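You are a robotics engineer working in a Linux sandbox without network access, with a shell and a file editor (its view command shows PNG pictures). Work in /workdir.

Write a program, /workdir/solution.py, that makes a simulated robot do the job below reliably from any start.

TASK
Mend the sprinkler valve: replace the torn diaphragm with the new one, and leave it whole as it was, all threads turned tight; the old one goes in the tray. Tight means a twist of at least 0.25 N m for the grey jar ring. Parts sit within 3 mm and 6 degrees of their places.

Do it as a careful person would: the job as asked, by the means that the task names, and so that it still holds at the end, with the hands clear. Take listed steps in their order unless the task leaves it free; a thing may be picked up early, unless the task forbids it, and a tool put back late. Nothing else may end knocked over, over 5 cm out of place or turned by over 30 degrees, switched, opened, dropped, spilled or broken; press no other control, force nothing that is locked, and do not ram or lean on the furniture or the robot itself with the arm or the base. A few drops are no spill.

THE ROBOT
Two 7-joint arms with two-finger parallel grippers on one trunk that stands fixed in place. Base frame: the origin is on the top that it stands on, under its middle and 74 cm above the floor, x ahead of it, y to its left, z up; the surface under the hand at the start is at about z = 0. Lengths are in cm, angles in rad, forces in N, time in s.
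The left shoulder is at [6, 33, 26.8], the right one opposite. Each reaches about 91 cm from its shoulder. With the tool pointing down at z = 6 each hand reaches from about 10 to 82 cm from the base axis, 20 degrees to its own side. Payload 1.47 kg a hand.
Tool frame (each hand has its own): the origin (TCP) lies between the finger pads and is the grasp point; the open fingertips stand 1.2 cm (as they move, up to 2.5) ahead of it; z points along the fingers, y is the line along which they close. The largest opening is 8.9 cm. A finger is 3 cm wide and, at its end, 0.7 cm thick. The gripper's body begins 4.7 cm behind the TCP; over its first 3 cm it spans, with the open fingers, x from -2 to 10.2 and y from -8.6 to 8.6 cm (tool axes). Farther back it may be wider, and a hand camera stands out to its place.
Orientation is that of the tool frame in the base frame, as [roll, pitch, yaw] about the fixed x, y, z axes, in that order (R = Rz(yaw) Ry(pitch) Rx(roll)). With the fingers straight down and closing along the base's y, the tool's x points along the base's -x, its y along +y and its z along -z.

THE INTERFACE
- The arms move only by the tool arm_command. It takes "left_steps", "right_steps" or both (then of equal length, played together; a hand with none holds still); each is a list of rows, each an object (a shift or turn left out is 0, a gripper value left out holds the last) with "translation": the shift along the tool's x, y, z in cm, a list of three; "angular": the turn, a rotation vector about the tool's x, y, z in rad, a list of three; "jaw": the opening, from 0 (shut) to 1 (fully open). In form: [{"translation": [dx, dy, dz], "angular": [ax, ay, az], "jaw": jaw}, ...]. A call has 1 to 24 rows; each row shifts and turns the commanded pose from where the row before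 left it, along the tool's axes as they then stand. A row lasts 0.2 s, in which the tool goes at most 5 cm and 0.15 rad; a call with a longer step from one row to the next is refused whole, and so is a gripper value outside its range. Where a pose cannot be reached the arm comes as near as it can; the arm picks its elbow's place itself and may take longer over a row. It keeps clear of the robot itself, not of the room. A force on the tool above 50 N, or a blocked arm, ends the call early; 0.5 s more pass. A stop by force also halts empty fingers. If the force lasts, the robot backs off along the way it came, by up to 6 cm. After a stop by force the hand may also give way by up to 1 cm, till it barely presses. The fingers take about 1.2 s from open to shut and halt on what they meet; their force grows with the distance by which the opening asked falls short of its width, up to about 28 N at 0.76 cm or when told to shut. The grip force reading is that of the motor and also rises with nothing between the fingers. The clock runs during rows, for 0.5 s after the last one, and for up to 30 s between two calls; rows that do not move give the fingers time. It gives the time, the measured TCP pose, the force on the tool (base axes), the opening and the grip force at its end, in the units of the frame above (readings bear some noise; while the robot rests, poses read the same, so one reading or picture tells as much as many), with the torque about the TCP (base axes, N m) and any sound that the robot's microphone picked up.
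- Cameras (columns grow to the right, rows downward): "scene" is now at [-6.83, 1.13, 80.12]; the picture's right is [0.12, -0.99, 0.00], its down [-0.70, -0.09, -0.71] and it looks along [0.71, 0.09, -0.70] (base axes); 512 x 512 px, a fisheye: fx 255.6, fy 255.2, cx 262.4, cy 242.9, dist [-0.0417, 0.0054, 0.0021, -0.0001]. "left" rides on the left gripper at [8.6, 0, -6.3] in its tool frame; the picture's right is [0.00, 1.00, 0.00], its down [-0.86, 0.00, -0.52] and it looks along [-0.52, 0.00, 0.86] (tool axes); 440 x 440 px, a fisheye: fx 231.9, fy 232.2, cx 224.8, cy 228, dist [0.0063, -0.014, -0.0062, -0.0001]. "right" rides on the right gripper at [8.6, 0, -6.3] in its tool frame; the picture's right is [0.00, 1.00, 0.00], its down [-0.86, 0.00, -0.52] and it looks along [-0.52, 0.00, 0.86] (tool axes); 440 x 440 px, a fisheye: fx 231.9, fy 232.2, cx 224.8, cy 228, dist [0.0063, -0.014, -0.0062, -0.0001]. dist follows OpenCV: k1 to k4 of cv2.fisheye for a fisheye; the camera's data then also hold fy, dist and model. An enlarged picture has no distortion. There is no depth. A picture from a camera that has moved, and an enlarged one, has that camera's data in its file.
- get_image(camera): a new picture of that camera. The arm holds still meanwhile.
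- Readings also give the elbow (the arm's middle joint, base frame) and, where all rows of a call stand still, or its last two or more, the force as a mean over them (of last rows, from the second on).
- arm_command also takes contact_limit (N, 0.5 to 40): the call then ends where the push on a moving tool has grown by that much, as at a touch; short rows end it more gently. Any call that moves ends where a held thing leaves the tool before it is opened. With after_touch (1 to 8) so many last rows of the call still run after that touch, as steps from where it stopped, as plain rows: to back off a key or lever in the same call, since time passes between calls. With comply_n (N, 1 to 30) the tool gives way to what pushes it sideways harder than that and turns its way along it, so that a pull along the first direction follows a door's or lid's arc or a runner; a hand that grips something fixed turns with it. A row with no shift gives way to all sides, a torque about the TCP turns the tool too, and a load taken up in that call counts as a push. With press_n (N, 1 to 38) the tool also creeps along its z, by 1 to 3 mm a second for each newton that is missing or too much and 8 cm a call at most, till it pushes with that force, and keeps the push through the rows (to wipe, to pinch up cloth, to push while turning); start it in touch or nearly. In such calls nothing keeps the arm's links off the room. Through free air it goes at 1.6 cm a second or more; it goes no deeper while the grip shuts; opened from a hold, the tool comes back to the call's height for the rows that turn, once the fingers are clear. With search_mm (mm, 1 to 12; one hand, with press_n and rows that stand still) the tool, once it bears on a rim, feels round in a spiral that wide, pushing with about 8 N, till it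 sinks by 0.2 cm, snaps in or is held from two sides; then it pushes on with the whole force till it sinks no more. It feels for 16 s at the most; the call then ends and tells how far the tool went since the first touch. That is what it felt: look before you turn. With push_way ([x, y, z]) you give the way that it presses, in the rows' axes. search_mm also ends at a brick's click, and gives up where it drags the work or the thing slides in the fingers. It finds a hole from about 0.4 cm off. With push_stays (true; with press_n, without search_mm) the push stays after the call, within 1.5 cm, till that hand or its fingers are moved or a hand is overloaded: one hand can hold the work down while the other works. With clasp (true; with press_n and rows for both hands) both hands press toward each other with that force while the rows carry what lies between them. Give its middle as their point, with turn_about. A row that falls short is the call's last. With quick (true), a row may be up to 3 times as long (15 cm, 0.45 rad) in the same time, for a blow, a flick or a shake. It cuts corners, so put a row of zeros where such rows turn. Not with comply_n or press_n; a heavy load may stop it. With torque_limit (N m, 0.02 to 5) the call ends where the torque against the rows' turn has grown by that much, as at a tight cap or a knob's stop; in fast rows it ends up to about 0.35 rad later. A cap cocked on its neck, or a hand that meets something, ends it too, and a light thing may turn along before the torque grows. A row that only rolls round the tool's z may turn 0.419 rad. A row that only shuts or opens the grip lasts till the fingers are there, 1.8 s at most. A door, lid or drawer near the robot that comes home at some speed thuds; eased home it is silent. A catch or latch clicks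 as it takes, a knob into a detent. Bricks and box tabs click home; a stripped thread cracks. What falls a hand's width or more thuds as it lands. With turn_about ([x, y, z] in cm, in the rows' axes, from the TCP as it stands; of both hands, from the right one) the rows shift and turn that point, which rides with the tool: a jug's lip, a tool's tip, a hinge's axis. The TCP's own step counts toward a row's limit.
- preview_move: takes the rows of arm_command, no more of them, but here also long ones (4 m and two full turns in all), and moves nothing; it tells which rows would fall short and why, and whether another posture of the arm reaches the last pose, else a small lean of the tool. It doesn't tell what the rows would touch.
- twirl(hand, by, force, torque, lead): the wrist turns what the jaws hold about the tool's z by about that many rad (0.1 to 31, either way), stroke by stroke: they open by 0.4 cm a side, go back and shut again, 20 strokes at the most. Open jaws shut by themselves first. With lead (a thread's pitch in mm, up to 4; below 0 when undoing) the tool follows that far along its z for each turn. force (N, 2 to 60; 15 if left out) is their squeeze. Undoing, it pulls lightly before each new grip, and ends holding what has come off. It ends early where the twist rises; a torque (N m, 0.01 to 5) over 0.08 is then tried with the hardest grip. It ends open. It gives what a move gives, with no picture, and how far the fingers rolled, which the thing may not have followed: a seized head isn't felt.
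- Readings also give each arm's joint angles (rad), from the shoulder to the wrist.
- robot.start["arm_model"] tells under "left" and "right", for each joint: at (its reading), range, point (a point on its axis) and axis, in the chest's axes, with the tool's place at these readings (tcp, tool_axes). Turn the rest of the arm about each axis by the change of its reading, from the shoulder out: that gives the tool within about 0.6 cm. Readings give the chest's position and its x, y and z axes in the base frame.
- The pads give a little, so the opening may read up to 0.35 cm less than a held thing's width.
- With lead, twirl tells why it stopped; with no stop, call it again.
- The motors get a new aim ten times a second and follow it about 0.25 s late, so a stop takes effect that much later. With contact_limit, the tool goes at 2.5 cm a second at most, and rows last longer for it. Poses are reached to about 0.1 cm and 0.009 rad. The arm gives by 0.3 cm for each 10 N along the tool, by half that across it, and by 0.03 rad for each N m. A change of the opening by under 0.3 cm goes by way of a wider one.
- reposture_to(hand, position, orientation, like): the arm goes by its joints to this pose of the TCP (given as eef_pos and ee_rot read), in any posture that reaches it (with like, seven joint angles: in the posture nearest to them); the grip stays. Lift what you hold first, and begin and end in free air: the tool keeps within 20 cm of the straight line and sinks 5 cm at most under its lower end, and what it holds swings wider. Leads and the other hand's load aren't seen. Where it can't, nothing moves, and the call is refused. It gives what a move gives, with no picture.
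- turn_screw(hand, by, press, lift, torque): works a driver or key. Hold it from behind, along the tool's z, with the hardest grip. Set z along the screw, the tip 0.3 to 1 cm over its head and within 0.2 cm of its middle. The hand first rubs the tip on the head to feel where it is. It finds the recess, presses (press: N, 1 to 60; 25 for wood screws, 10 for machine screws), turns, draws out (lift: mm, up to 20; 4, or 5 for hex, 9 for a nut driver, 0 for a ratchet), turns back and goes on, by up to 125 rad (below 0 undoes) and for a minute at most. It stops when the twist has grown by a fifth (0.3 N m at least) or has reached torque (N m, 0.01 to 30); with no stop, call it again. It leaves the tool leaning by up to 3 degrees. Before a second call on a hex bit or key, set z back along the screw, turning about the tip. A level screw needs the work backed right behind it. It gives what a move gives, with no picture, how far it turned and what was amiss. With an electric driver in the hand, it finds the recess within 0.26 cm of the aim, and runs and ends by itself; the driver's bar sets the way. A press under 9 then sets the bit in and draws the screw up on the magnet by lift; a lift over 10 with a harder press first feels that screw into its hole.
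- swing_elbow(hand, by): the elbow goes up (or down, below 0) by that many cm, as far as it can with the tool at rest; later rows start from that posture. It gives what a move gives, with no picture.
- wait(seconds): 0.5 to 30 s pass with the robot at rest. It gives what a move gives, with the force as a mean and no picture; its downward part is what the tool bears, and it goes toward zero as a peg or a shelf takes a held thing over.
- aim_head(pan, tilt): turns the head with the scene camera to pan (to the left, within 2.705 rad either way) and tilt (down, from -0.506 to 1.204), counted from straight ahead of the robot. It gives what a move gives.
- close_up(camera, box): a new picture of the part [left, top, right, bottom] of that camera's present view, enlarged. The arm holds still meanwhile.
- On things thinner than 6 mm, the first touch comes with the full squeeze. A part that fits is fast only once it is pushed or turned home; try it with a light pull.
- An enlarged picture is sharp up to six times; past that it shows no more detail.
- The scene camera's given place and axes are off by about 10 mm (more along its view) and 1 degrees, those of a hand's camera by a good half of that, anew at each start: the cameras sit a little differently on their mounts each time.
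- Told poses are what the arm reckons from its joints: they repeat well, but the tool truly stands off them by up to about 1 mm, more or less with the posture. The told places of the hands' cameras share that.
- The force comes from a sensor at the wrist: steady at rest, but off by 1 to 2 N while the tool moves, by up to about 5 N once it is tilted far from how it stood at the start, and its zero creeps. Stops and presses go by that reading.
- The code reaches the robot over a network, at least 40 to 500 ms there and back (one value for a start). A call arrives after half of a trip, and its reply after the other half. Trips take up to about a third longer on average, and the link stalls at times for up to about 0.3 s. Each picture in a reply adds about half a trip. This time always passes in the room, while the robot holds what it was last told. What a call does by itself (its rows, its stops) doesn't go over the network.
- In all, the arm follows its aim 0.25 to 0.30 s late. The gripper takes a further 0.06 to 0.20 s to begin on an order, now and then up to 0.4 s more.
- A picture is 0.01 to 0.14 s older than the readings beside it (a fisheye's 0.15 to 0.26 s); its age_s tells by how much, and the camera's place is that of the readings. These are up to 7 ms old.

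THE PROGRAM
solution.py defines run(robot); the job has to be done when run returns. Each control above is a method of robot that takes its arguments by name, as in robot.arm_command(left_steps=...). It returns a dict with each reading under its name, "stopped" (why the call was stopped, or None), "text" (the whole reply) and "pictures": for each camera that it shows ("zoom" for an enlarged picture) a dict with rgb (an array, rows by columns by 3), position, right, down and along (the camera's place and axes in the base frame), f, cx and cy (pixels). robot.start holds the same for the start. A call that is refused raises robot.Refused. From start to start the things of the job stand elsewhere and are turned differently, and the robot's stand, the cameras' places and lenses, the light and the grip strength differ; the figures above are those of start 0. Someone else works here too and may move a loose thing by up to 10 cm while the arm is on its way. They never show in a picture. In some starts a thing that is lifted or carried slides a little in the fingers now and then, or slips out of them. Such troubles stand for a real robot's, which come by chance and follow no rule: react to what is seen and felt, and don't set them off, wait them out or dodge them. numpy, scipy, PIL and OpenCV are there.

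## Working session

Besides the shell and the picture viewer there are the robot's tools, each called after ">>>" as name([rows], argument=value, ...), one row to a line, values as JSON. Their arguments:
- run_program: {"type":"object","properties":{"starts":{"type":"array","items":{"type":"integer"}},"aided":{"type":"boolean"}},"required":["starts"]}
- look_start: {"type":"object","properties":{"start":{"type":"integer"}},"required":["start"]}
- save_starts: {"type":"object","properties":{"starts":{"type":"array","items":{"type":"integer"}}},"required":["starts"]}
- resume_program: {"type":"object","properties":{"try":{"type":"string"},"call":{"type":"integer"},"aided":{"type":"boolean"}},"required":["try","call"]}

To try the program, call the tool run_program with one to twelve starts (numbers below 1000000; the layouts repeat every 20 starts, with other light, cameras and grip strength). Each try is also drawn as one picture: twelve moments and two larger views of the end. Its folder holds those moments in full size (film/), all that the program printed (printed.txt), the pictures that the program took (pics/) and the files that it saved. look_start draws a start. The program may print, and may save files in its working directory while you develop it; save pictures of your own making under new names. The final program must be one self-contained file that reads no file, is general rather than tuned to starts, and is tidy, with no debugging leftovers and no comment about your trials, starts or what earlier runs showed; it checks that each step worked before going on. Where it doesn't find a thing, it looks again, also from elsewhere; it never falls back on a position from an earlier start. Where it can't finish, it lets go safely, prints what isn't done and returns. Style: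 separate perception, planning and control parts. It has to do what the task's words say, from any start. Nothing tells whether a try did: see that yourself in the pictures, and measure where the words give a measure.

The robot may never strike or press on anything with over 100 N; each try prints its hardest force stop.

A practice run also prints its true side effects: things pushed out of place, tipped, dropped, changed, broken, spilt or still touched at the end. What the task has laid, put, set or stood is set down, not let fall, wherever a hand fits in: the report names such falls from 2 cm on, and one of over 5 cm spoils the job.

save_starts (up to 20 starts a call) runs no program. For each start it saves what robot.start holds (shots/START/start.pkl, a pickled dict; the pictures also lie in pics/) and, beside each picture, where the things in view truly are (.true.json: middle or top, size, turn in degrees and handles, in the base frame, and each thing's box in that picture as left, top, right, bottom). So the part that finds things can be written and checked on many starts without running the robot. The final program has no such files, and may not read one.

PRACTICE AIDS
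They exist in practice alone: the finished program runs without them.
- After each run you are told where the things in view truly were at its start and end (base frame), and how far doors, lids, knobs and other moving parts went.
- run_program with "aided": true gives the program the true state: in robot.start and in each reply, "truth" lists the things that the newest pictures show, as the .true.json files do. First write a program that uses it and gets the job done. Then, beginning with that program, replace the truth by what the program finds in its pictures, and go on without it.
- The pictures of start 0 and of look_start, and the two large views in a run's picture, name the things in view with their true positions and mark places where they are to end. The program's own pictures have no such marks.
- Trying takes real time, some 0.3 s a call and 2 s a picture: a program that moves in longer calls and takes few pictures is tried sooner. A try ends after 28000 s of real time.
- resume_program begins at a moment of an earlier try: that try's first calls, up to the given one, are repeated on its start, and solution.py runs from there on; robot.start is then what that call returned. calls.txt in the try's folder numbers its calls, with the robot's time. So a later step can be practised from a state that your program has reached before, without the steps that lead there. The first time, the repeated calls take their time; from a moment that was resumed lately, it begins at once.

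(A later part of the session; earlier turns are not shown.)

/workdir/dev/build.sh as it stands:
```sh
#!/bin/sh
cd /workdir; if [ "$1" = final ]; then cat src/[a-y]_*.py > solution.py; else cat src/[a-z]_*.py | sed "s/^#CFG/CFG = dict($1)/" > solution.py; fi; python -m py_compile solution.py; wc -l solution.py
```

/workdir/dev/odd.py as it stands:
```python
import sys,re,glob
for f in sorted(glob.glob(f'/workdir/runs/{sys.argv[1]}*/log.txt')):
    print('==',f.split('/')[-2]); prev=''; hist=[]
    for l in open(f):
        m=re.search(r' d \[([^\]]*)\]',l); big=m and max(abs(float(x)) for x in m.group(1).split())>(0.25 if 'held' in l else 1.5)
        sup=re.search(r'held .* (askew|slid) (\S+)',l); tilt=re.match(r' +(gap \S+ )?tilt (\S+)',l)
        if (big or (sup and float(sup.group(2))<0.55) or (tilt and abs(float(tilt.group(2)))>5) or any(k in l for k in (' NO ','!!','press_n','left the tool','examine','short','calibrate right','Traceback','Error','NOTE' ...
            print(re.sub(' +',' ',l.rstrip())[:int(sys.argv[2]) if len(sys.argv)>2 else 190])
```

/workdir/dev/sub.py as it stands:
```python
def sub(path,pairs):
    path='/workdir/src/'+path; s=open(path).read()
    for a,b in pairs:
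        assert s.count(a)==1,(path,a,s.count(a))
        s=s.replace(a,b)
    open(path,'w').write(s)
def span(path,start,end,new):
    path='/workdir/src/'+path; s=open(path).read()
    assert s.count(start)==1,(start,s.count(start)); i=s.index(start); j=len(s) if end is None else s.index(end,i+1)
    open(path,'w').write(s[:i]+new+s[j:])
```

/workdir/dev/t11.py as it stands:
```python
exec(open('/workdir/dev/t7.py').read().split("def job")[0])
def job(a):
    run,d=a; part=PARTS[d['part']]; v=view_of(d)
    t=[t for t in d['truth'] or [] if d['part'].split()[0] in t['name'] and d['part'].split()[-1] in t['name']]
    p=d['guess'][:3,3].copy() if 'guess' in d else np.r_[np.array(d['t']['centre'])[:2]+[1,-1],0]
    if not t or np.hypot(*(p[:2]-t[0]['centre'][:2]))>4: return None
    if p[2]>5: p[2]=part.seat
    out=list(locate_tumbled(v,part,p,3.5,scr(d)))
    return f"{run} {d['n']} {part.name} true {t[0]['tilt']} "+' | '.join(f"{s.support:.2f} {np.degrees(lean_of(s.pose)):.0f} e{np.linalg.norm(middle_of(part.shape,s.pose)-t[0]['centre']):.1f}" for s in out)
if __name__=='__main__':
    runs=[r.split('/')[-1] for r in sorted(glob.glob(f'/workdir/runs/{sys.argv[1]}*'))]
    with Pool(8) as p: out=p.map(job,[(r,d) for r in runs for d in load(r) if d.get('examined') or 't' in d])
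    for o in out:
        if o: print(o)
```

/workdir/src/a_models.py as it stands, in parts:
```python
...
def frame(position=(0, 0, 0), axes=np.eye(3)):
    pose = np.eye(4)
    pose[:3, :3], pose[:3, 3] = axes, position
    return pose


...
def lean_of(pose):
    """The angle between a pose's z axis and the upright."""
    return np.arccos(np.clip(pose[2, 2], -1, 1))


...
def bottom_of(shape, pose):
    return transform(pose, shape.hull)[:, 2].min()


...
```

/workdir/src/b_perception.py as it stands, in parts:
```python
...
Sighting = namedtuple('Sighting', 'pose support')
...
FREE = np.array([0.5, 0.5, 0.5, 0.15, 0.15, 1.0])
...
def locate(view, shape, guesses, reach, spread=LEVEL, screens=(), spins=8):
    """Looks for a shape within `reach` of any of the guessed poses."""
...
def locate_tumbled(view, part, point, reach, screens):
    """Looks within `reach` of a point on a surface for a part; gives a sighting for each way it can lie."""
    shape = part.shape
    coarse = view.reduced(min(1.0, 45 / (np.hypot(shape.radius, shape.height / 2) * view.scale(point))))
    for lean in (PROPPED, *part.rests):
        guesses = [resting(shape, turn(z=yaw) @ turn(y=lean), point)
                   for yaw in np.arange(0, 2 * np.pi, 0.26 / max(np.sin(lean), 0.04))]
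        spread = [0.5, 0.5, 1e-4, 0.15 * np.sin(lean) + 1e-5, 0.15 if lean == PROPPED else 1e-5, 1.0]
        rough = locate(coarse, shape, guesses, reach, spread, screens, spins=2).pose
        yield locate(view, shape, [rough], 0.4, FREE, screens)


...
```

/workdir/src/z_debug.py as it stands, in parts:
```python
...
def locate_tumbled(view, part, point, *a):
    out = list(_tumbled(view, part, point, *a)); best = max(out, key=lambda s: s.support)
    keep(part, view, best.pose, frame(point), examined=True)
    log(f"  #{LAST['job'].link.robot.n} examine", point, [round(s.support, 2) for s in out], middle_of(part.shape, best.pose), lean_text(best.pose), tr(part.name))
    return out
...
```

```bash
cd /workdir && python - <<'EOF'
exec(open('dev/sub.py').read())
sub('b_perception.py',[
('''    """Looks within `reach` of a point on a surface for a part; gives a sighting for each way it can lie."""''',
'''    """Looks within `reach` of a point on a surface for a part; gives a sighting for each way it can lie.

    A pose in which the part would not be at rest on that surface counts for less.
    """'''),
('''        yield locate(view, shape, [rough], 0.4, FREE, screens)
''','''        pose, support = locate(view, shape, [rough], 0.4, FREE, screens)
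        height = bottom_of(shape, pose) - point[2]
        if abs(height) < 0.45 and min(abs(lean_of(pose) - rest) for rest in part.rests) < 0.1:
            yield Sighting(pose, support)
        elif height > -0.6:
            yield Sighting(pose, support - 0.12 - 0.06 * abs(height))
''')])
sub('z_debug.py',[("best = max(out, key=lambda s: s.support)","best = max(out or [Sighting(frame(point), 0)], key=lambda s: s.support)")])
EOF
python dev/t11.py 026 | grep spring;  python dev/t11.py 025 | grep "jar"; grep -n "NOTE\|tilt [0-9-]\{2,\}\|grasp\|set_down\|!!" runs/026_start5/log.txt | sed 's/  */ /g' | cut -c1-170 | sed -n 1,70p
```

```text
026_start0 154 spring true 0 0.53 12 e0.5 | 0.48 5 e0.7 | 0.13 90 e1.5
026_start0 174 spring true 0 0.59 15 e0.3 | 0.73 1 e0.3
026_start0 217 spring true 0 0.53 19 e0.3 | 0.72 0 e0.2 | 0.59 91 e0.3
026_start0 302 spring true 0 0.59 9 e0.3 | 0.78 2 e0.2 | 0.46 85 e1.3
026_start2 157 spring true 0 0.53 15 e0.9 | 0.83 1 e0.1 | 0.52 92 e0.1
026_start5 155 spring true 0 0.61 15 e0.4 | 0.80 0 e0.3 | 0.15 88 e1.8
026_start5 192 spring true 0 0.61 19 e0.4 | 0.77 1 e0.2 | 0.52 88 e0.6
026_start5 217 spring true 0 0.57 16 e0.5 | 0.71 0 e0.3 | 0.47 92 e1.3
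026_start5 233 spring true 0 0.30 4 e3.8 | 0.49 87 e1.3
026_start5 355 spring true 0 0.63 12 e0.3 | 0.66 2 e0.2 | 0.32 95 e0.9
026_start5 386 spring true 0 0.51 14 e0.4 | 0.64 2 e0.4 | 0.34 97 e1.0
026_start8 173 spring true 0 0.47 27 e1.0 | 0.74 1 e0.2
025_start0 94 jar ring true 0 0.79 2 e0.2 | 0.79 3 e0.2 | 0.21 95 e1.9 | 0.24 159 e1.1
025_start0 132 jar ring true 0 0.60 2 e0.3 | 0.53 176 e0.5
025_start1 98 jar ring true 0 0.83 2 e0.2 | 0.84 2 e0.1 | 0.46 93 e3.1 | 0.40 171 e0.4
025_start1 136 jar ring true 0 0.71 1 e0.2 | 0.17 92 e2.7 | 0.35 177 e1.0
025_start2 106 jar ring true 15 0.65 16 e0.2 | 0.29 5 e0.2 | 0.42 91 e1.2 | 0.41 176 e1.3
025_start5 92 jar ring true 15 0.62 15 e0.2 | 0.33 10 e0.1 | 0.34 93 e1.3 | 0.26 173 e1.1
025_start7 94 jar ring true 0 0.77 2 e0.2 | 0.77 2 e0.2 | 0.28 92 e1.5 | 0.42 168 e0.4
025_start7 134 jar ring true 0 0.66 3 e0.1 | 0.74 172 e1.7
025_start9 93 jar ring true 0 0.79 1 e0.1 | 0.81 1 e0.1
025_start9 131 jar ring true 0 0.69 1 e0.1 | 0.69 1 e0.1 | 0.47 94 e1.6 | 0.51 178 e0.7
3: #23 NOTE low elbow [-9.8, 14.19, 43.6] [32.52, 20.95, 17.99] [3.138, -0.009, 0.936]
4: #24 NOTE low elbow [-9.2, 11.71, 41.02] [32.5, 21.05, 17.99] [3.138, -0.003, 1.484]
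14:#84 t131.4 set_down [20.5 11.5 0. ]
21:#102 t156.3 grasp bonnet [32.45 21.11 8.35]
24:NOTE inject drop of bonnet at [32.44 21.11 14.19] tilt 0
29: !! take_from_valve Trouble the bonnet caught on the valve
31:#115 t171.7 grasp bonnet [32.45 21.11 8.35]
34:#119 t177.3 set_down [32.5 0.5 0. ]
35:NOTE inject drop of bonnet at [32.31 0.48 16.24] tilt 0
37: !! set_down Dropped the bonnet slipped out of the fingers
39: #131 examine [25.1 -2.56 0. ] [0.3, 0.27, 0.3, 0.27] [24.5 1.99 1.21] lean 103 yaw 33 TRUE [36.2, 5.3, 1.9] foot -1.6 tilt 105
40: #132 examine [37.35 7.31 0. ] [0.55, 0.44, 0.79, 0.43] [36.12 5.34 1.95] lean 104 yaw 53 TRUE [36.2, 5.3, 1.9] foot -1.6 tilt 105
41: #133 examine [27.34 11.53 0. ] [0.33, 0.34, 0.37, 0.28] [21.78 12.11 2.46] lean 108 yaw 105 TRUE [36.2, 5.3, 1.9] foot -1.6 tilt 105
42: #138 sight bonnet OK 0.58 [34.54 3.12 2.68] d [ 0.09 -0.04 0.09] lean 105 yaw 53 TRUE [36.2, 5.3, 1.9] foot -1.6 tilt 105
44:#143 t204.8 grasp spring [32.45 21.11 8.5 ]
47:NOTE inject drop of spring at [32.5 21.04 13.59] tilt 0
49: !! take_from_valve Dropped the spring slipped out of the fingers
62: !! pick_up Trouble the spring is not at hand
64:#203 t268.3 grasp spring [32.45 21.11 8.5 ]
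66: gap 1.7 tilt -0.0 twist 0.03 elbow [-0.92, 37.1, 55.51]
67:#207 t273.5 set_down [41. 17. 0.]
69: !! set_down Dropped the spring slipped out of the fingers
83:#252 t323.8 grasp torn diaphragm [32.45 21.11 7.1 ]
89:#261 t335.2 set_down [19.4 -2.6 0.4]
108:#319 t409.8 grasp new diaphragm [39.93 13.74 0. ]
133:#401 t513.4 grasp spring [39.68 19.41 -0. ]
135: gap 1.7 tilt -0.0 twist -2.29 elbow [12.71, 29.6, 55.57]
143: tilt -0.0 twist -0.04 elbow [-1.79, 34.89, 55.49]
146: #426 sight bonnet OK 0.76 [34.51 3.15 2.7 ] d [0.01 0.03 0.11] lean 105 yaw 53 TRUE [36.2, 5.3, 1.9] foot -1.6 tilt 105
147: #430 sight bonnet OK 0.72 [34.5 3.15 2.71] d [0.01 0.04 0.11] lean 105 yaw 53 TRUE [36.2, 5.3, 1.9] foot -1.6 tilt 105
148:#430 t552.3 grasp bonnet [34.46 3.08 2.6 ]
149: #433 sight bonnet OK 0.74 [34.47 3.17 2.66] d [0.01 0.09 0.07] lean 105 yaw 53 TRUE [36.2, 5.3, 1.8] foot -1.6 tilt 105
151:#433 t555.9 set_down [32.5 0.5 0. ]
152: #440 held bonnet askew 0.7 [31.53 -1.54 8.24] d [ 0.08 0. -0.11] lean 54 yaw 64 TRUE [32.7, 0.5, 9.8] foot 5.8 tilt 54
155: tilt 55.0 twist 2.87 elbow [19.89, 12.99, 43.89]
156: #447 sight bonnet NO 0.25 [31.49 -0.08 -0. ] d [-0.03 1.42 -0. ] lean 0 TRUE [33.5, 2.4, 1.9] foot -1.6 tilt 105
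158: #455 examine [34.08 5.07 0. ] [0.33, 0.33, 0.82, 0.37] [33.38 2.55 1.77] lean 104 yaw 64 TRUE [33.5, 2.4, 1.9] foot -1.6 tilt 105
159: #456 examine [27.33 11.11 0. ] [0.33, 0.29, 0.36, 0.31] [21.7 12.22 2.54] lean 104 yaw 103 TRUE [33.5, 2.4, 1.9] foot -1.6 tilt 105
160: #461 sight bonnet OK 0.52 [32.29 -0.01 2.67] d [ 0.09 -0.03 0.08] lean 105 yaw 64 TRUE [33.5, 2.4, 1.9] foot -1.6 tilt 105
162: #468 sight bonnet OK 0.69 [32.24 0.01 2.69] d [-0.03 0.03 0.09] lean 104 yaw 64 TRUE [33.5, 2.4, 1.9] foot -1.6 tilt 105
163: #472 sight bonnet OK 0.7 [32.23 -0.01 2.68] d [-0. -0.04 0.09] lean 104 yaw 64 TRUE [33.5, 2.4, 1.9] foot -1.6 tilt 105
164:#472 t607.6 grasp bonnet [32.24 0. 2.59]
165: #475 sight bonnet OK 0.65 [32.26 -0.04 2.64] d [ 0.02 -0.04 0.05] lean 104 yaw 64 TRUE [33.5, 2.4, 1.8] foot -1.6 tilt 105
166: gap 4.74 tilt 44.0 twist -2.56 elbow [17.59, 26.01, 53.31]
167:#475 t611.3 set_down [32.5 0.5 0. ]
168: #483 held bonnet slid 0.64 [33.45 -0.56 7.53] d [ 0. -0.02 -0.01] lean 30 yaw 129 TRUE [32.6, 0.5, 9.9] foot 6.0 tilt 30
171: tilt -30.0 twist 0.04 elbow [19.8, 17.7, 48.31]
176:#501 t644.7 grasp bonnet [34.14 -1.65 0. ]
192:#540 t692.3 grasp jar ring [20.56 11.53 0. ]
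```

```bash
cd /workdir && dev/build.sh "p=0.25,drops=3,tilt=0.85,seed=2,valve=0.25,parts=['spring','torn diaphragm','new diaphragm'],tilts=(0.7,0.95)"
```

```text
1809 solution.py
```

>>> run_program(starts=[0,2,8,9,11,13], aided=true)

```text
start 0: the program ran to its end; ended at 1051 s after 860 calls; force stops 0; side effects: zv worn was dropped, not set down; picture: runs/027_start0/film.png
truly, at the start (base frame, cm): new diaphragm middle [17.5, 2.5, 1.6], turned 87.0 degrees; green valve bonnet middle [27.5, 11.0, 11.1], turned -90.0 degrees; grey jar ring middle [27.5, 11.0, 8.7], turned -90.0 degrees; scrap tray top [33.0, -12.5, 0.4], turned -90.0 degrees; valve leaflet middle [53.7, 2.7, 13.3], turned -91.0 degrees; tray middle [33.0, -12.5, 1.2], turned -90.0 degrees; orange grommet middle [33.0, -25.0, 1.9], turned -90.0 degrees; saddle washer middle [27.5, -25.0, 1.7], turned -90.0 degrees; washer board middle [27.5, -25.0, 0.8], turned -90.0 degrees; saddle washer middle [22.0, -25.0, 1.7], turned -90.0 degrees; saddle bolt middle [33.5, -32.5, 1.5], turned -90.0 degrees
truly, at the end (base frame, cm): new diaphragm middle [27.5, 11.0, 8.7], turned 96.0 degrees; green valve bonnet middle [38.4, 18.9, 2.9], turned -111.0 degrees; grey jar ring middle [38.0, 6.4, 1.0], turned -59.0 degrees; torn diaphragm middle [33.5, -12.5, 2.0], turned -39.0 degrees; scrap tray top [32.9, -12.5, 0.4], turned -90.0 degrees; saddle leaflet middle [55.9, -54.0, 13.3], turned -90.0 degrees; orange grommet middle [33.0, -25.0, 1.9], turned -90.0 degrees; drilled pipe middle [37.6, -54.0, 2.5], turned -90.0 degrees; saddle washer middle [27.5, -25.0, 1.7], turned -90.0 degrees; saddle bolt middle [33.5, -32.5, 1.5], turned -90.0 degrees; pipe rest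 middle [37.5, -54.0, 1.1], turned -90.0 degrees; washer board middle [27.5, -25.0, 0.8], turned -90.0 degrees; tray middle [32.9, -12.5, 1.2], turned -90.0 degrees; saddle washer middle [22.0, -25.0, 1.7], turned -90.0 degrees; saddle bolt middle [33.5, -38.0, 1.5], turned -90.0 degrees; lower saddle half middle [22.5, -34.5, 1.0], turned -90.0 degrees
take out the torn diaphragm: the spring slipped out of the fingers
put the torn diaphragm in the tray: the torn diaphragm slipped out of the fingers
put the torn diaphragm in the tray: the torn diaphragm slipped out of the fingers
put in the spring: the spring was not found
put in the spring: the spring slipped out of the fingers
find the spring: the spring was not found
find the spring: the spring was not found
find the spring: the spring was not found
find the spring: the spring was not found
the left arm fell short
Not done: find the spring; put in the spring; put in the bonnet; put in the jar ring; tighten the ring; check the tray

start 2: the program ran to its end; ended at 703 s after 453 calls; force stops 0; side effects: none; picture: runs/027_start2/film.png
truly, at the start (base frame, cm): new diaphragm middle [8.5, 6.4, 1.6], turned 159.0 degrees; green valve bonnet middle [27.5, 16.0, 11.1], turned -90.0 degrees; grey jar ring middle [27.5, 16.0, 8.7], turned -90.0 degrees; scrap tray top [17.5, -6.9, 0.4], turned 148.0 degrees; valve leaflet middle [46.4, 21.7, 13.3], turned -80.0 degrees; orange grommet middle [33.0, -20.0, 1.9], turned -90.0 degrees; saddle washer middle [27.5, -20.0, 1.7], turned -90.0 degrees; washer board middle [27.5, -20.0, 0.8], turned -90.0 degrees; tray middle [17.5, -6.9, 1.2], turned 148.0 degrees; saddle bolt middle [33.5, -27.5, 1.5], turned -90.0 degrees; saddle washer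 middle [22.0, -20.0, 1.7], turned -90.0 degrees
truly, at the end (base frame, cm): new diaphragm middle [8.5, 6.4, 1.6], turned 159.0 degrees; valve spring middle [42.6, 12.7, 1.1], turned 140.0 degrees; green valve bonnet middle [16.9, 7.5, 2.9], turned -119.0 degrees; grey jar ring middle [32.6, -5.0, 1.0], turned -51.0 degrees; torn diaphragm middle [27.5, 16.0, 8.7], turned -90.0 degrees; scrap tray top [17.5, -6.9, 0.4], turned 148.0 degrees; saddle leaflet middle [55.9, -49.0, 13.3], turned -90.0 degrees; drilled pipe middle [37.6, -49.0, 2.5], turned -90.0 degrees; pipe rest middle [37.5, -49.0, 1.1], turned -90.0 degrees; saddle bolt middle [33.5, -33.0, 1.5], turned -90.0 degrees; saddle outlet middle [22.5, -68.0, 2.2], turned -90.0 degrees; valve leaflet middle [51.7, 22.5, 13.3], turned -76.0 degrees; saddle bolt middle [33.5, -27.5, 1.5], turned -90.0 degrees
take out the torn diaphragm: the spring slipped out of the fingers
find the spring: the spring was not found
find the spring: the spring was not found
find the spring: the spring was not found
find the spring: the spring was not found
Not done: find the spring; take out the torn diaphragm; put the torn diaphragm in the tray; put in the new diaphragm; put in the spring; put in the bonnet; put in the jar ring; tighten the ring

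start 8: the program ran to its end; ended at 516 s after 424 calls; force stops 0; side effects: none; picture: runs/027_start8/film.png
truly, at the start (base frame, cm): new diaphragm middle [14.8, 2.9, 1.6], turned -62.0 degrees; green valve bonnet middle [22.5, 16.0, 11.1], turned -90.0 degrees; grey jar ring middle [22.5, 16.0, 8.7], turned -90.0 degrees; scrap tray top [12.8, -9.2, 0.4], turned 160.0 degrees; valve leaflet middle [41.6, 25.3, 13.3], turned -76.0 degrees; orange grommet middle [28.0, -20.0, 1.9], turned -90.0 degrees; saddle washer middle [22.5, -20.0, 1.7], turned -90.0 degrees
truly, at the end (base frame, cm): new diaphragm middle [14.8, 2.9, 1.6], turned -62.0 degrees; valve spring middle [34.3, 23.9, 0.8], turned -139.0 degrees; green valve bonnet middle [31.2, 8.1, 2.9], turned 157.0 degrees; grey jar ring middle [31.1, -3.4, 1.0], turned 140.0 degrees; torn diaphragm middle [22.5, 16.0, 8.7], turned -90.0 degrees; scrap tray top [12.8, -9.2, 0.4], turned 160.0 degrees; saddle leaflet middle [50.9, -49.0, 13.3], turned -90.0 degrees; drilled pipe middle [32.6, -49.0, 2.5], turned -90.0 degrees; pipe rest middle [32.5, -49.0, 1.1], turned -90.0 degrees; valve leaflet middle [44.8, 26.8, 13.3], turned -78.0 degrees; saddle bolt middle [28.5, -33.0, 1.5], turned -90.0 degrees; saddle outlet middle [17.5, -68.0, 2.2], turned -90.0 degrees
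take out the torn diaphragm: the spring slipped out of the fingers
find the spring: the spring was not found
find the spring: the spring was not found
find the spring: the spring was not found
find the spring: the spring was not found
Not done: find the spring; take out the torn diaphragm; put the torn diaphragm in the tray; put in the new diaphragm; put in the spring; put in the bonnet; put in the jar ring; tighten the ring

start 9: the program ran to its end; ended at 1171 s after 1017 calls; force stops 0; side effects: scrap tray was pushed out of place; zv worn is still touched; scrap tray is still touched; zv worn was dropped, not set down; picture: runs/027_start9/film.png
truly, at the start (base frame, cm): new diaphragm middle [38.8, -7.5, 1.6], turned -168.0 degrees; green valve bonnet middle [32.5, 6.0, 11.1], turned -90.0 degrees; grey jar ring middle [32.5, 6.0, 8.7], turned -90.0 degrees; scrap tray top [21.3, -16.3, 0.4], turned 78.0 degrees; orange grommet middle [38.0, -30.0, 1.9], turned -90.0 degrees; saddle washer middle [32.5, -30.0, 1.7], turned -90.0 degrees; saddle washer middle [27.0, -30.0, 1.7], turned -90.0 degrees; washer board middle [32.5, -30.0, 0.8], turned -90.0 degrees; tray middle [21.3, -16.3, 1.2], turned 78.0 degrees; saddle bolt middle [38.5, -37.5, 1.5], turned -90.0 degrees; valve leaflet middle [59.1, 0.0, 13.3], turned -94.0 degrees; lower saddle half middle [27.5, -39.5, 1.0], turned -90.0 degrees; saddle bolt middle [38.5, -43.0, 1.5], turned -90.0 degrees
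truly, at the end (base frame, cm): new diaphragm middle [38.8, -7.5, 1.6], turned -168.0 degrees; valve spring middle [40.6, 7.2, 1.1], turned 153.0 degrees; green valve bonnet middle [22.1, -3.6, 2.9], turned -107.0 degrees; grey jar ring middle [20.5, 5.9, 1.0], turned -139.0 degrees; torn diaphragm middle [40.5, 54.0, 35.1], turned 178.0 degrees; scrap tray top [38.7, 56.4, 33.0], turned 32.0 degrees; tray middle [38.8, 56.5, 33.8], turned 32.0 degrees; drilled pipe middle [42.6, -59.0, 2.5], turned -90.0 degrees; saddle leaflet middle [60.9, -59.0, 13.3], turned -90.0 degrees; pipe rest middle [42.5, -59.0, 1.1], turned -90.0 degrees; saddle bolt middle [38.5, -43.0, 1.5], turned -90.0 degrees; saddle bolt middle [38.5, -37.5, 1.5], turned -90.0 degrees; lower saddle half middle [27.5, -39.5, 1.0], turned -90.0 degrees; orange grommet middle [38.0, -30.0, 1.9], turned -90.0 degrees; saddle washer middle [32.5, -30.0, 1.7], turned -90.0 degrees; washer board middle [32.5, -30.0, 0.8], turned -90.0 degrees
take out the torn diaphragm: the spring slipped out of the fingers
put the torn diaphragm in the tray: the torn diaphragm slipped out of the fingers
put the torn diaphragm in the tray: the torn diaphragm slipped out of the fingers
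find the torn diaphragm: the torn diaphragm was not found
find the torn diaphragm: the torn diaphragm was not found
find the torn diaphragm: the torn diaphragm was not found
find the torn diaphragm: the torn diaphragm was not found
put the torn diaphragm in the tray: the torn diaphragm is not at hand
put the torn diaphragm in the tray: the torn diaphragm is not at hand
put in the new diaphragm: the new diaphragm was not found
find the new diaphragm: the new diaphragm was not found
find the new diaphragm: the new diaphragm was not found
find the new diaphragm: the new diaphragm was not found
find the new diaphragm: the new diaphragm was not found
Not done: find the torn diaphragm; find the new diaphragm; put the torn diaphragm in the tray; put in the new diaphragm; put in the spring; put in the bonnet; put in the jar ring; tighten the ring

start 11: the program ran to its end; ended at 730 s after 680 calls; force stops 0; side effects: scrap tray was pushed out of place; zv worn was dropped, not set down; picture: runs/027_start11/film.png
truly, at the start (base frame, cm): new diaphragm middle [10.0, 1.4, 1.6], turned 136.0 degrees; green valve bonnet middle [22.5, 6.0, 11.1], turned -90.0 degrees; grey jar ring middle [22.5, 6.0, 8.7], turned -90.0 degrees; scrap tray top [17.6, -17.8, 0.4], turned 20.0 degrees; valve leaflet middle [49.9, -2.3, 13.3], turned -90.0 degrees; orange grommet middle [28.0, -30.0, 1.9], turned -90.0 degrees; tray middle [17.6, -17.8, 1.2], turned 20.0 degrees; saddle washer middle [22.5, -30.0, 1.7], turned -90.0 degrees; washer board middle [22.5, -30.0, 0.8], turned -90.0 degrees
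truly, at the end (base frame, cm): new diaphragm middle [22.5, 6.0, 8.7], turned -151.0 degrees; valve spring middle [29.5, -0.1, 0.9], turned -157.0 degrees; green valve bonnet middle [34.6, 13.8, 2.9], turned -91.0 degrees; grey jar ring middle [33.4, 1.4, 1.0], turned -41.0 degrees; scrap tray top [29.0, 8.9, 3.6], turned 34.0 degrees; saddle leaflet middle [50.9, -59.0, 13.3], turned -90.0 degrees; drilled pipe middle [32.6, -59.0, 2.5], turned -90.0 degrees; pipe rest middle [32.5, -59.0, 1.1], turned -90.0 degrees; saddle bolt middle [28.5, -43.0, 1.5], turned -90.0 degrees; saddle bolt middle [28.5, -37.5, 1.5], turned -90.0 degrees; orange grommet middle [28.0, -30.0, 1.9], turned -90.0 degrees; lower saddle half middle [17.5, -39.5, 1.0], turned -90.0 degrees
take out the torn diaphragm: the spring slipped out of the fingers
put the torn diaphragm in the tray: the torn diaphragm slipped out of the fingers
put the torn diaphragm in the tray: the torn diaphragm slipped out of the fingers
find the torn diaphragm: the torn diaphragm was not found
find the torn diaphragm: the torn diaphragm was not found
find the torn diaphragm: the torn diaphragm was not found
find the torn diaphragm: the torn diaphragm was not found
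put the torn diaphragm in the tray: the torn diaphragm is not at hand
put the torn diaphragm in the tray: the torn diaphragm is not at hand
put in the new diaphragm: the new diaphragm slipped out of the fingers
put in the spring: the spring could not be picked up
put in the spring: the spring could not be picked up
put in the spring: the spring could not be picked up
put in the spring: the spring could not be picked up
Not done: find the torn diaphragm; put the torn diaphragm in the tray; put in the spring; put in the bonnet; put in the jar ring; tighten the ring

start 13: the program ran to its end; ended at 747 s after 618 calls; force stops 0; side effects: none; picture: runs/027_start13/film.png
truly, at the start (base frame, cm): new diaphragm middle [24.1, -4.0, 1.6], turned -27.0 degrees; green valve bonnet middle [32.5, 6.0, 11.1], turned -90.0 degrees; grey jar ring middle [32.5, 6.0, 8.7], turned -90.0 degrees; scrap tray top [38.0, -17.5, 0.4], turned -90.0 degrees; tray middle [38.0, -17.5, 1.2], turned -90.0 degrees; valve leaflet middle [59.0, -2.0, 13.3], turned -81.0 degrees; orange grommet middle [38.0, -30.0, 1.9], turned -90.0 degrees; saddle washer middle [32.5, -30.0, 1.7], turned -90.0 degrees; washer board middle [32.5, -30.0, 0.8], turned -90.0 degrees; saddle washer middle [27.0, -30.0, 1.7], turned -90.0 degrees; saddle bolt middle [38.5, -37.5, 1.5], turned -90.0 degrees; lower saddle half middle [27.5, -39.5, 1.0], turned -90.0 degrees; saddle bolt middle [38.5, -43.0, 1.5], turned -90.0 degrees
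truly, at the end (base frame, cm): new diaphragm middle [24.1, -4.0, 1.6], turned -27.0 degrees; valve spring middle [38.3, 10.1, 0.9], turned 174.0 degrees; green valve bonnet middle [42.8, 0.0, 2.9], turned -172.0 degrees; grey jar ring middle [17.1, 13.8, 1.0], turned -70.0 degrees; torn diaphragm middle [23.3, 29.9, 1.4], turned 38.0 degrees; scrap tray top [38.0, -17.5, 0.4], turned -90.0 degrees; drilled pipe middle [42.6, -59.0, 2.5], turned -90.0 degrees; saddle leaflet middle [60.9, -59.0, 13.3], turned -90.0 degrees; pipe rest middle [42.5, -59.0, 1.1], turned -90.0 degrees; saddle bolt middle [38.5, -43.0, 1.5], turned -90.0 degrees; saddle bolt middle [38.5, -37.5, 1.5], turned -90.0 degrees; lower saddle half middle [27.5, -39.5, 1.0], turned -90.0 degrees; orange grommet middle [38.0, -30.0, 1.9], turned -90.0 degrees; saddle washer middle [32.5, -30.0, 1.7], turned -90.0 degrees; washer board middle [32.5, -30.0, 0.8], turned -90.0 degrees; saddle washer middle [27.0, -30.0, 1.7], turned -90.0 degrees
take out the spring: the spring is not seated
find the spring: the spring was not found
find the spring: the spring was not found
take out the torn diaphragm: the spring slipped out of the fingers
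take out the torn diaphragm: the torn diaphragm is not seated
lift the torn diaphragm off the valve: the torn diaphragm could not be picked up
lift the torn diaphragm off the valve: the torn diaphragm could not be picked up
lift the torn diaphragm off the valve: the torn diaphragm could not be picked up
lift the torn diaphragm off the valve: the torn diaphragm could not be picked up
Not done: lift the torn diaphragm off the valve; put the torn diaphragm in the tray; put in the new diaphragm; put in the spring; put in the bonnet; put in the jar ring; tighten the ring
```

```bash
cd /workdir
for s in 2 8; do python dev/odd.py 027_start$s 150 | head -22; grep -c examine runs/027_start$s/log.txt; done
```

```text
== 027_start2
NOTE inject drop of spring at [34.96 12.04 11.55] tilt 0.92
 #142 examine [32.26 17.57 0. ] [np.float64(0.21), np.float64(0.25), 0.34] [28.07 18.77 0.78] lean 86 yaw -157
 #143 examine [32.26 24.07 0. ] [np.float64(0.19), np.float64(0.19), np.float64(0.1)] [29.75 25.68 1.95] lean 2
 #144 examine [31.69 13.01 1.6 ] [np.float64(0.33), np.float64(0.17), np.float64(0.23)] [27.59 11.58 2.89] lean 29 yaw -16
 #145 examine [31.78 7.01 1.6 ] [np.float64(0.17), np.float64(0.25), 0.35] [29.69 6.49 2.7 ] lean 94 yaw -3
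 #146 examine [31.59 19.01 1.6 ] [np.float64(0.17), np.float64(0.23), 0.3] [28.74 18.04 2.57] lean 88 yaw -157
 #147 examine [23.69 12.89 1.6 ] [np.float64(0.21), np.float64(0.07), 0.0] [28.68 12.88 3.31] lean 14 yaw -163
 #148 examine [23.78 6.89 1.6 ] [np.float64(0.22), 0.35, 0.29] [19.83 7.38 2.46] lean 2
 #153 examine [32.25 22.07 0. ] [np.float64(0.2), 0.4] [29.53 26.55 0.73] lean 3
 #154 examine [31.69 13.01 1.6 ] [np.float64(0.26), np.float64(0.23), 0.39] [28.05 13.09 2.11] lean 89 yaw -7
 #155 examine [31.59 19.01 1.6 ] [np.float64(0.3), np.float64(0.21), 0.35] [28.51 18.48 2.92] lean 94 yaw -173
 #156 examine [31.78 7.01 1.6 ] [np.float64(0.19), np.float64(0.26)] [30.11 6.57 3.79] lean 6 yaw -6
 #157 examine [31.5 25.01 1.6 ] [np.float64(0.25), 0.37] [29.91 25.06 2.87] lean 3
 #158 examine [23.69 12.89 1.6 ] [np.float64(0.08), np.float64(0.16), 0.0] [27.07 12.9 4.25] lean 9 yaw -86
 #164 examine [32.23 14.51 0. ] [np.float64(0.18), np.float64(0.29), np.float64(0.24)] [28.6 15.49 1.15] lean 6 yaw -54
 #165 examine [31.78 7.01 1.6 ] [np.float64(0.29), np.float64(0.22), 0.43] [29.58 6.59 2.53] lean 89 yaw -179
 #170 examine [29.55 6.62 1.6 ] [np.float64(0.17), np.float64(0.16), np.float64(0.23)] [29.71 6.5 3.39] lean 91 yaw -0
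 #171 examine [31.69 13.01 1.6 ] [np.float64(0.23), np.float64(0.25), 0.4] [28.72 13.11 2.07] lean 91 yaw 169
 #177 examine [32.2 25.35 0. ] [np.float64(0.26), np.float64(0.17), 0.35] [29.2 25.37 1.15] lean 91 yaw -1
 #178 examine [32.2 21.15 0. ] [np.float64(0.21), np.float64(0.21)] [28.25 22.13 1.46] lean 35 yaw 9
 #179 examine [31.5 25.01 1.6 ] [np.float64(0.18), np.float64(0.24), np.float64(0.16)] [29.92 25.55 3.39] lean 3
132
== 027_start8
 #14 NOTE low elbow [-11.0, 14.6, 42.81] [22.94, 14.8, 41.13] [3.14, 0.0, -0.822]
NOTE inject drop of spring at [30.66 14.17 11.43] tilt 0.92
 #149 examine [26.36 12.83 1.6 ] [np.float64(0.15), 0.38] [22.88 12.86 2.84] lean 4
 #150 examine [26.47 18.83 1.6 ] [np.float64(0.13), np.float64(0.19), 0.27] [23.06 18.24 2.04] lean 92 yaw -148
 #151 examine [26.24 6.83 1.6 ] [np.float64(0.19), np.float64(0.2), np.float64(0.19)] [24.9 6.58 4.12] lean 4
 #152 examine [26.58 24.83 1.6 ] [np.float64(0.25), np.float64(0.22), 0.3] [24.36 25.63 2.51] lean 91 yaw -11 TRUE [34.3, 23.9, 0.8] foot -0.2 tilt 90
 #153 examine [18.36 12.99 1.6 ] [np.float64(-0.12), np.float64(0.24), np.float64(-0.13)] [23.15 12.77 3.31] lean 4
 #159 examine [26.47 18.83 1.6 ] [np.float64(0.12), np.float64(0.12), np.float64(0.19)] [23.01 18.27 2.98] lean 90 yaw -176
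 #160 examine [26.36 12.83 1.6 ] [np.float64(0.24), 0.37, 0.36] [23.14 12.75 3.04] lean 1
 #161 examine [26.58 24.83 1.6 ] [np.float64(0.17), 0.34] [24.55 25.62 2.69] lean 89 yaw 170 TRUE [34.3, 23.9, 0.8] foot -0.2 tilt 90
 #162 examine [26.24 6.83 1.6 ] [np.float64(0.18), 0.4] [24.56 6.51 2.86] lean 3
 #168 examine [26.24 6.83 1.6 ] [np.float64(0.17), np.float64(0.19), 0.39] [24.27 6.65 2.48] lean 95 yaw 1
 #174 examine [17.6 19.71 0. ] [np.float64(0.19), 0.0, 0.0] [17.17 16.04 2.04] lean 9 yaw -54
 #175 examine [27.39 16.47 0. ] [np.float64(-0.12), np.float64(0.21), 0.0] [26.16 20.8 1.67] lean 2 TRUE [34.3, 23.9, 0.8] foot -0.2 tilt 90
 #176 examine [18.36 12.99 1.6 ] [0.4, np.float64(0.07), np.float64(-0.1)] [20.85 11.16 2.5 ] lean 4
 #177 examine [18.47 18.99 1.6 ] [np.float64(-0.12), 0.0, np.float64(0.08)] [20.99 16.3 2.67] lean 81 yaw 29
 #178 examine [18.24 6.99 1.6 ] [np.float64(0.23), np.float64(0.3), np.float64(0.06)] [20.25 6.69 2.93] lean 6 yaw 54
 #179 examine [18.59 24.98 1.6 ] [np.float64(0.13), np.float64(0.2), np.float64(0.15)] [20.34 25.14 2.81] lean 6 yaw -47
 #180 examine [26.36 12.83 1.6 ] [np.float64(0.29), np.float64(0.32), 0.15] [22.43 12.9 3.13] lean 6 yaw -87 TRUE [34.3, 23.9, 0.8] foot -0.2 tilt 90
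 #187 examine [26.58 24.83 1.6 ] [np.float64(0.23), np.float64(0.24), np.float64(0.16)] [24.45 25.42 2.25] lean 4 TRUE [34.3, 23.9, 0.8] foot -0.2 til
 #194 examine [-0.16 -4.71 0. ] [np.float64(0.08), np.float64(0.21)] [-0.24 -1.73 1.12] lean 9 yaw 150
108Exception ignored on flushing sys.stdout:
BrokenPipeError: [Errno 32] Broken pipe
```

```bash
cd /workdir && sed -n '/take_from_valve spring/,$p' runs/027_start13/log.txt | grep -v preview | sed 's/  */ /g' | cut -c1-170 | head -16; grep -n "inject\|!!\|^#.*search" runs/027_start13/log.txt | cut -c1-120 | head -20; sed -n '/take_from_valve torn/,$p' runs/027_start13/log.txt | grep -v preview | sed 's/  */ /g' | cut -c1-170 | head -14
```

```text
#120 t184.9 take_from_valve spring
 #125 t193.0 left {'contact_limit': 6} [32.57, 5.89, 12.73] F [0.0, -1.5, 1.0] gap 3.28 the force on the tool changed by as muc
 #128 sight spring NO 0.34 [32.64 6.65 8.69] d [-0. 0.63 0.19] lean 2 TRUE [33.5, 5.9, 9.5] foot 8.3 tilt 77
 !! take_from_valve Trouble the spring is not seated
#128 t195.4 search spring
 #134 sight spring NO 0.24 [34.07 4.97 9.91] d [ 1.43 -1.06 1.41] lean 4 TRUE [33.5, 5.9, 9.5] foot 8.3 tilt 77
 #140 examine [32.64 6.03 8.5 ] [np.float64(0.38), np.float64(0.24)] [34.53 5.63 10.61] lean 19 yaw -60 TRUE [33.5, 5.9, 9.5] foot 8.3 tilt 77
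 #141 examine [37.25 12.15 0. ] [np.float64(0.18), 0.41, 0.22] [34.55 16.05 1.31] lean 2 TRUE [33.5, 5.9, 9.5] foot 8.3 tilt 77
 #142 examine [27.37 13.79 0. ] [0.0] [29.81 10.17 1.03] lean 0 TRUE [33.5, 5.9, 9.5] foot 8.3 tilt 77
 #143 examine [27.59 -1.94 0. ] [np.float64(0.23), np.float64(0.16), 0.24] [24.13 -2.67 0.97] lean 91 yaw 94 
 #144 examine [36.75 3.17 1.6 ] [np.float64(0.19), np.float64(0.11), 0.32] [33.27 3. 2.07] lean 91 yaw 175 TRUE [33.5, 5.9, 9.5] foot 8.3 tilt 77
 #145 examine [36.54 9.17 1.6 ] [np.float64(-0.12), 0.0, 0.0] [32.97 8.04 2.7 ] lean 0 TRUE [33.5, 5.9, 9.5] foot 8.3 tilt 77
 #146 examine [28.75 2.89 1.6 ] [np.float64(-0.12), 0.0, 0.0] [29.98 6.31 2.7 ] lean 0 TRUE [33.5, 5.9, 9.5] foot 8.3 tilt 77
 #147 examine [28.54 8.89 1.6 ] [np.float64(-0.12), 0.0, 0.0] [32.22 8.3 2.7 ] lean 0 TRUE [33.5, 5.9, 9.5] foot 8.3 tilt 77
 #148 examine [36.95 -2.83 1.6 ] [np.float64(0.39), np.float64(0.28), 0.39] [34.71 -3.44 2.6 ] lean 94 yaw -2 
 #154 examine [32.64 6.03 8.5 ] [np.float64(0.37), np.float64(0.41)] [34.51 5.65 10.12] lean 12 yaw -94 TRUE [33.5, 5.9, 9.5] foot 8.3 tilt 77
31:  !! take_from_valve Trouble the spring is not seated
32:#128 t195.4 search spring
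86:  !! search Trouble the spring was not found
87:#233 t296.1 search spring
143:  !! search Trouble the spring was not found
144:#346 t415.8 search spring
201:NOTE inject drop of spring at [34.4  12.27 11.46] tilt 0
202:  #477 t574.8 left {} [34.36, 12.28, 11.45] F [0.8, -0.8, 0.2] gap 1.27 injected
203:  !! set_down Dropped the spring slipped out of the fingers
204:#477 t574.8 search spring
236:  !! take_from_valve Trouble the torn diaphragm is not seated
237:#562 t675.9 search torn diaphragm
244:  !! pick_up Trouble the torn diaphragm could not be picked up
247:  !! pick_up Trouble the torn diaphragm could not be picked up
249:  !! pick_up Trouble the torn diaphragm could not be picked up
251:  !! pick_up Trouble the torn diaphragm could not be picked up
#552 t662.9 take_from_valve torn diaphragm
#557 t670.8 grasp torn diaphragm [32.64 6.03 7.1 ]
 gap 2.81 tilt 0.0 twist 0.0 elbow [7.1, 31.8, 56.49]
 #562 sight torn diaphragm NO 0.37 [32.47 6.28 7.07] d [-0.17 0.25 -0.03] lean 2 
 !! take_from_valve Trouble the torn diaphragm is not seated
#562 t675.9 search torn diaphragm
 #568 sight torn diaphragm NO 0.41 [32.76 5.85 7.27] d [ 0.12 -0.18 0.17] lean 1 
 #574 examine [32.64 6.03 7.1 ] [np.float64(0.37), 0.43, 0.49, 0.5] [32.55 6.45 8.5 ] lean 125 yaw 121 
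 #579 examine [32.55 6.45 7.1 ] [np.float64(0.35), 0.45, np.float64(0.42), np.float64(0.45)] [32.69 6.24 8.47] lean 4 
#579 t690.1 pick_up torn diaphragm
#582 t696.5 calibrate
 right [32.47 5.96 -0. ] [-0.22 0.05 0.1 ] offset [-0.06 0.03 -0.08]
 !! pick_up Trouble the torn diaphragm could not be picked up
#610 t733.9 pick_up torn diaphragm
```

```bash
cd /workdir; ls; ls runs; wc -l src/*; cat dev/build.sh; cp -r src dev/src_v3a
```

```text
__pycache__
dev
pics
runs
shots
solution.py
src
start0
002_start1
003_start0
004_start0
005_start0
006_start0
007_start0
008_start0
009_start0
010_start0
011_start0
012_start0
013_start1
013_start10
013_start11
013_start15
013_start16
013_start2
013_start4
013_start5
013_start7
013_start8
014_start0
015_start0
016_start0
017_start0
018_start0
019_start0
020_start0
021_start1
021_start11
021_start2
021_start4
021_start5
021_start8
022_start11
023_start10
023_start11
023_start12
023_start13
023_start14
023_start16
023_start17
023_start2
023_start3
023_start6
023_start8
023_start9
024_start2
024_start22
024_start25
024_start5
025_start0
025_start1
025_start2
025_start5
025_start7
025_start9
026_start0
026_start2
026_start5
026_start8
027_start0
027_start11
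027_start13
027_start2
027_start8
027_start9
  289 src/a_models.py
  377 src/b_perception.py
  298 src/c_planning.py
  199 src/d_control.py
  530 src/e_job.py
  116 src/z_debug.py
 1809 total
#!/bin/sh
cd /workdir; if [ "$1" = final ]; then cat src/[a-y]_*.py > solution.py; else cat src/[a-z]_*.py | sed "s/^#CFG/CFG = dict($1)/" > solution.py; fi; python -m py_compile solution.py; wc -l solution.py
```

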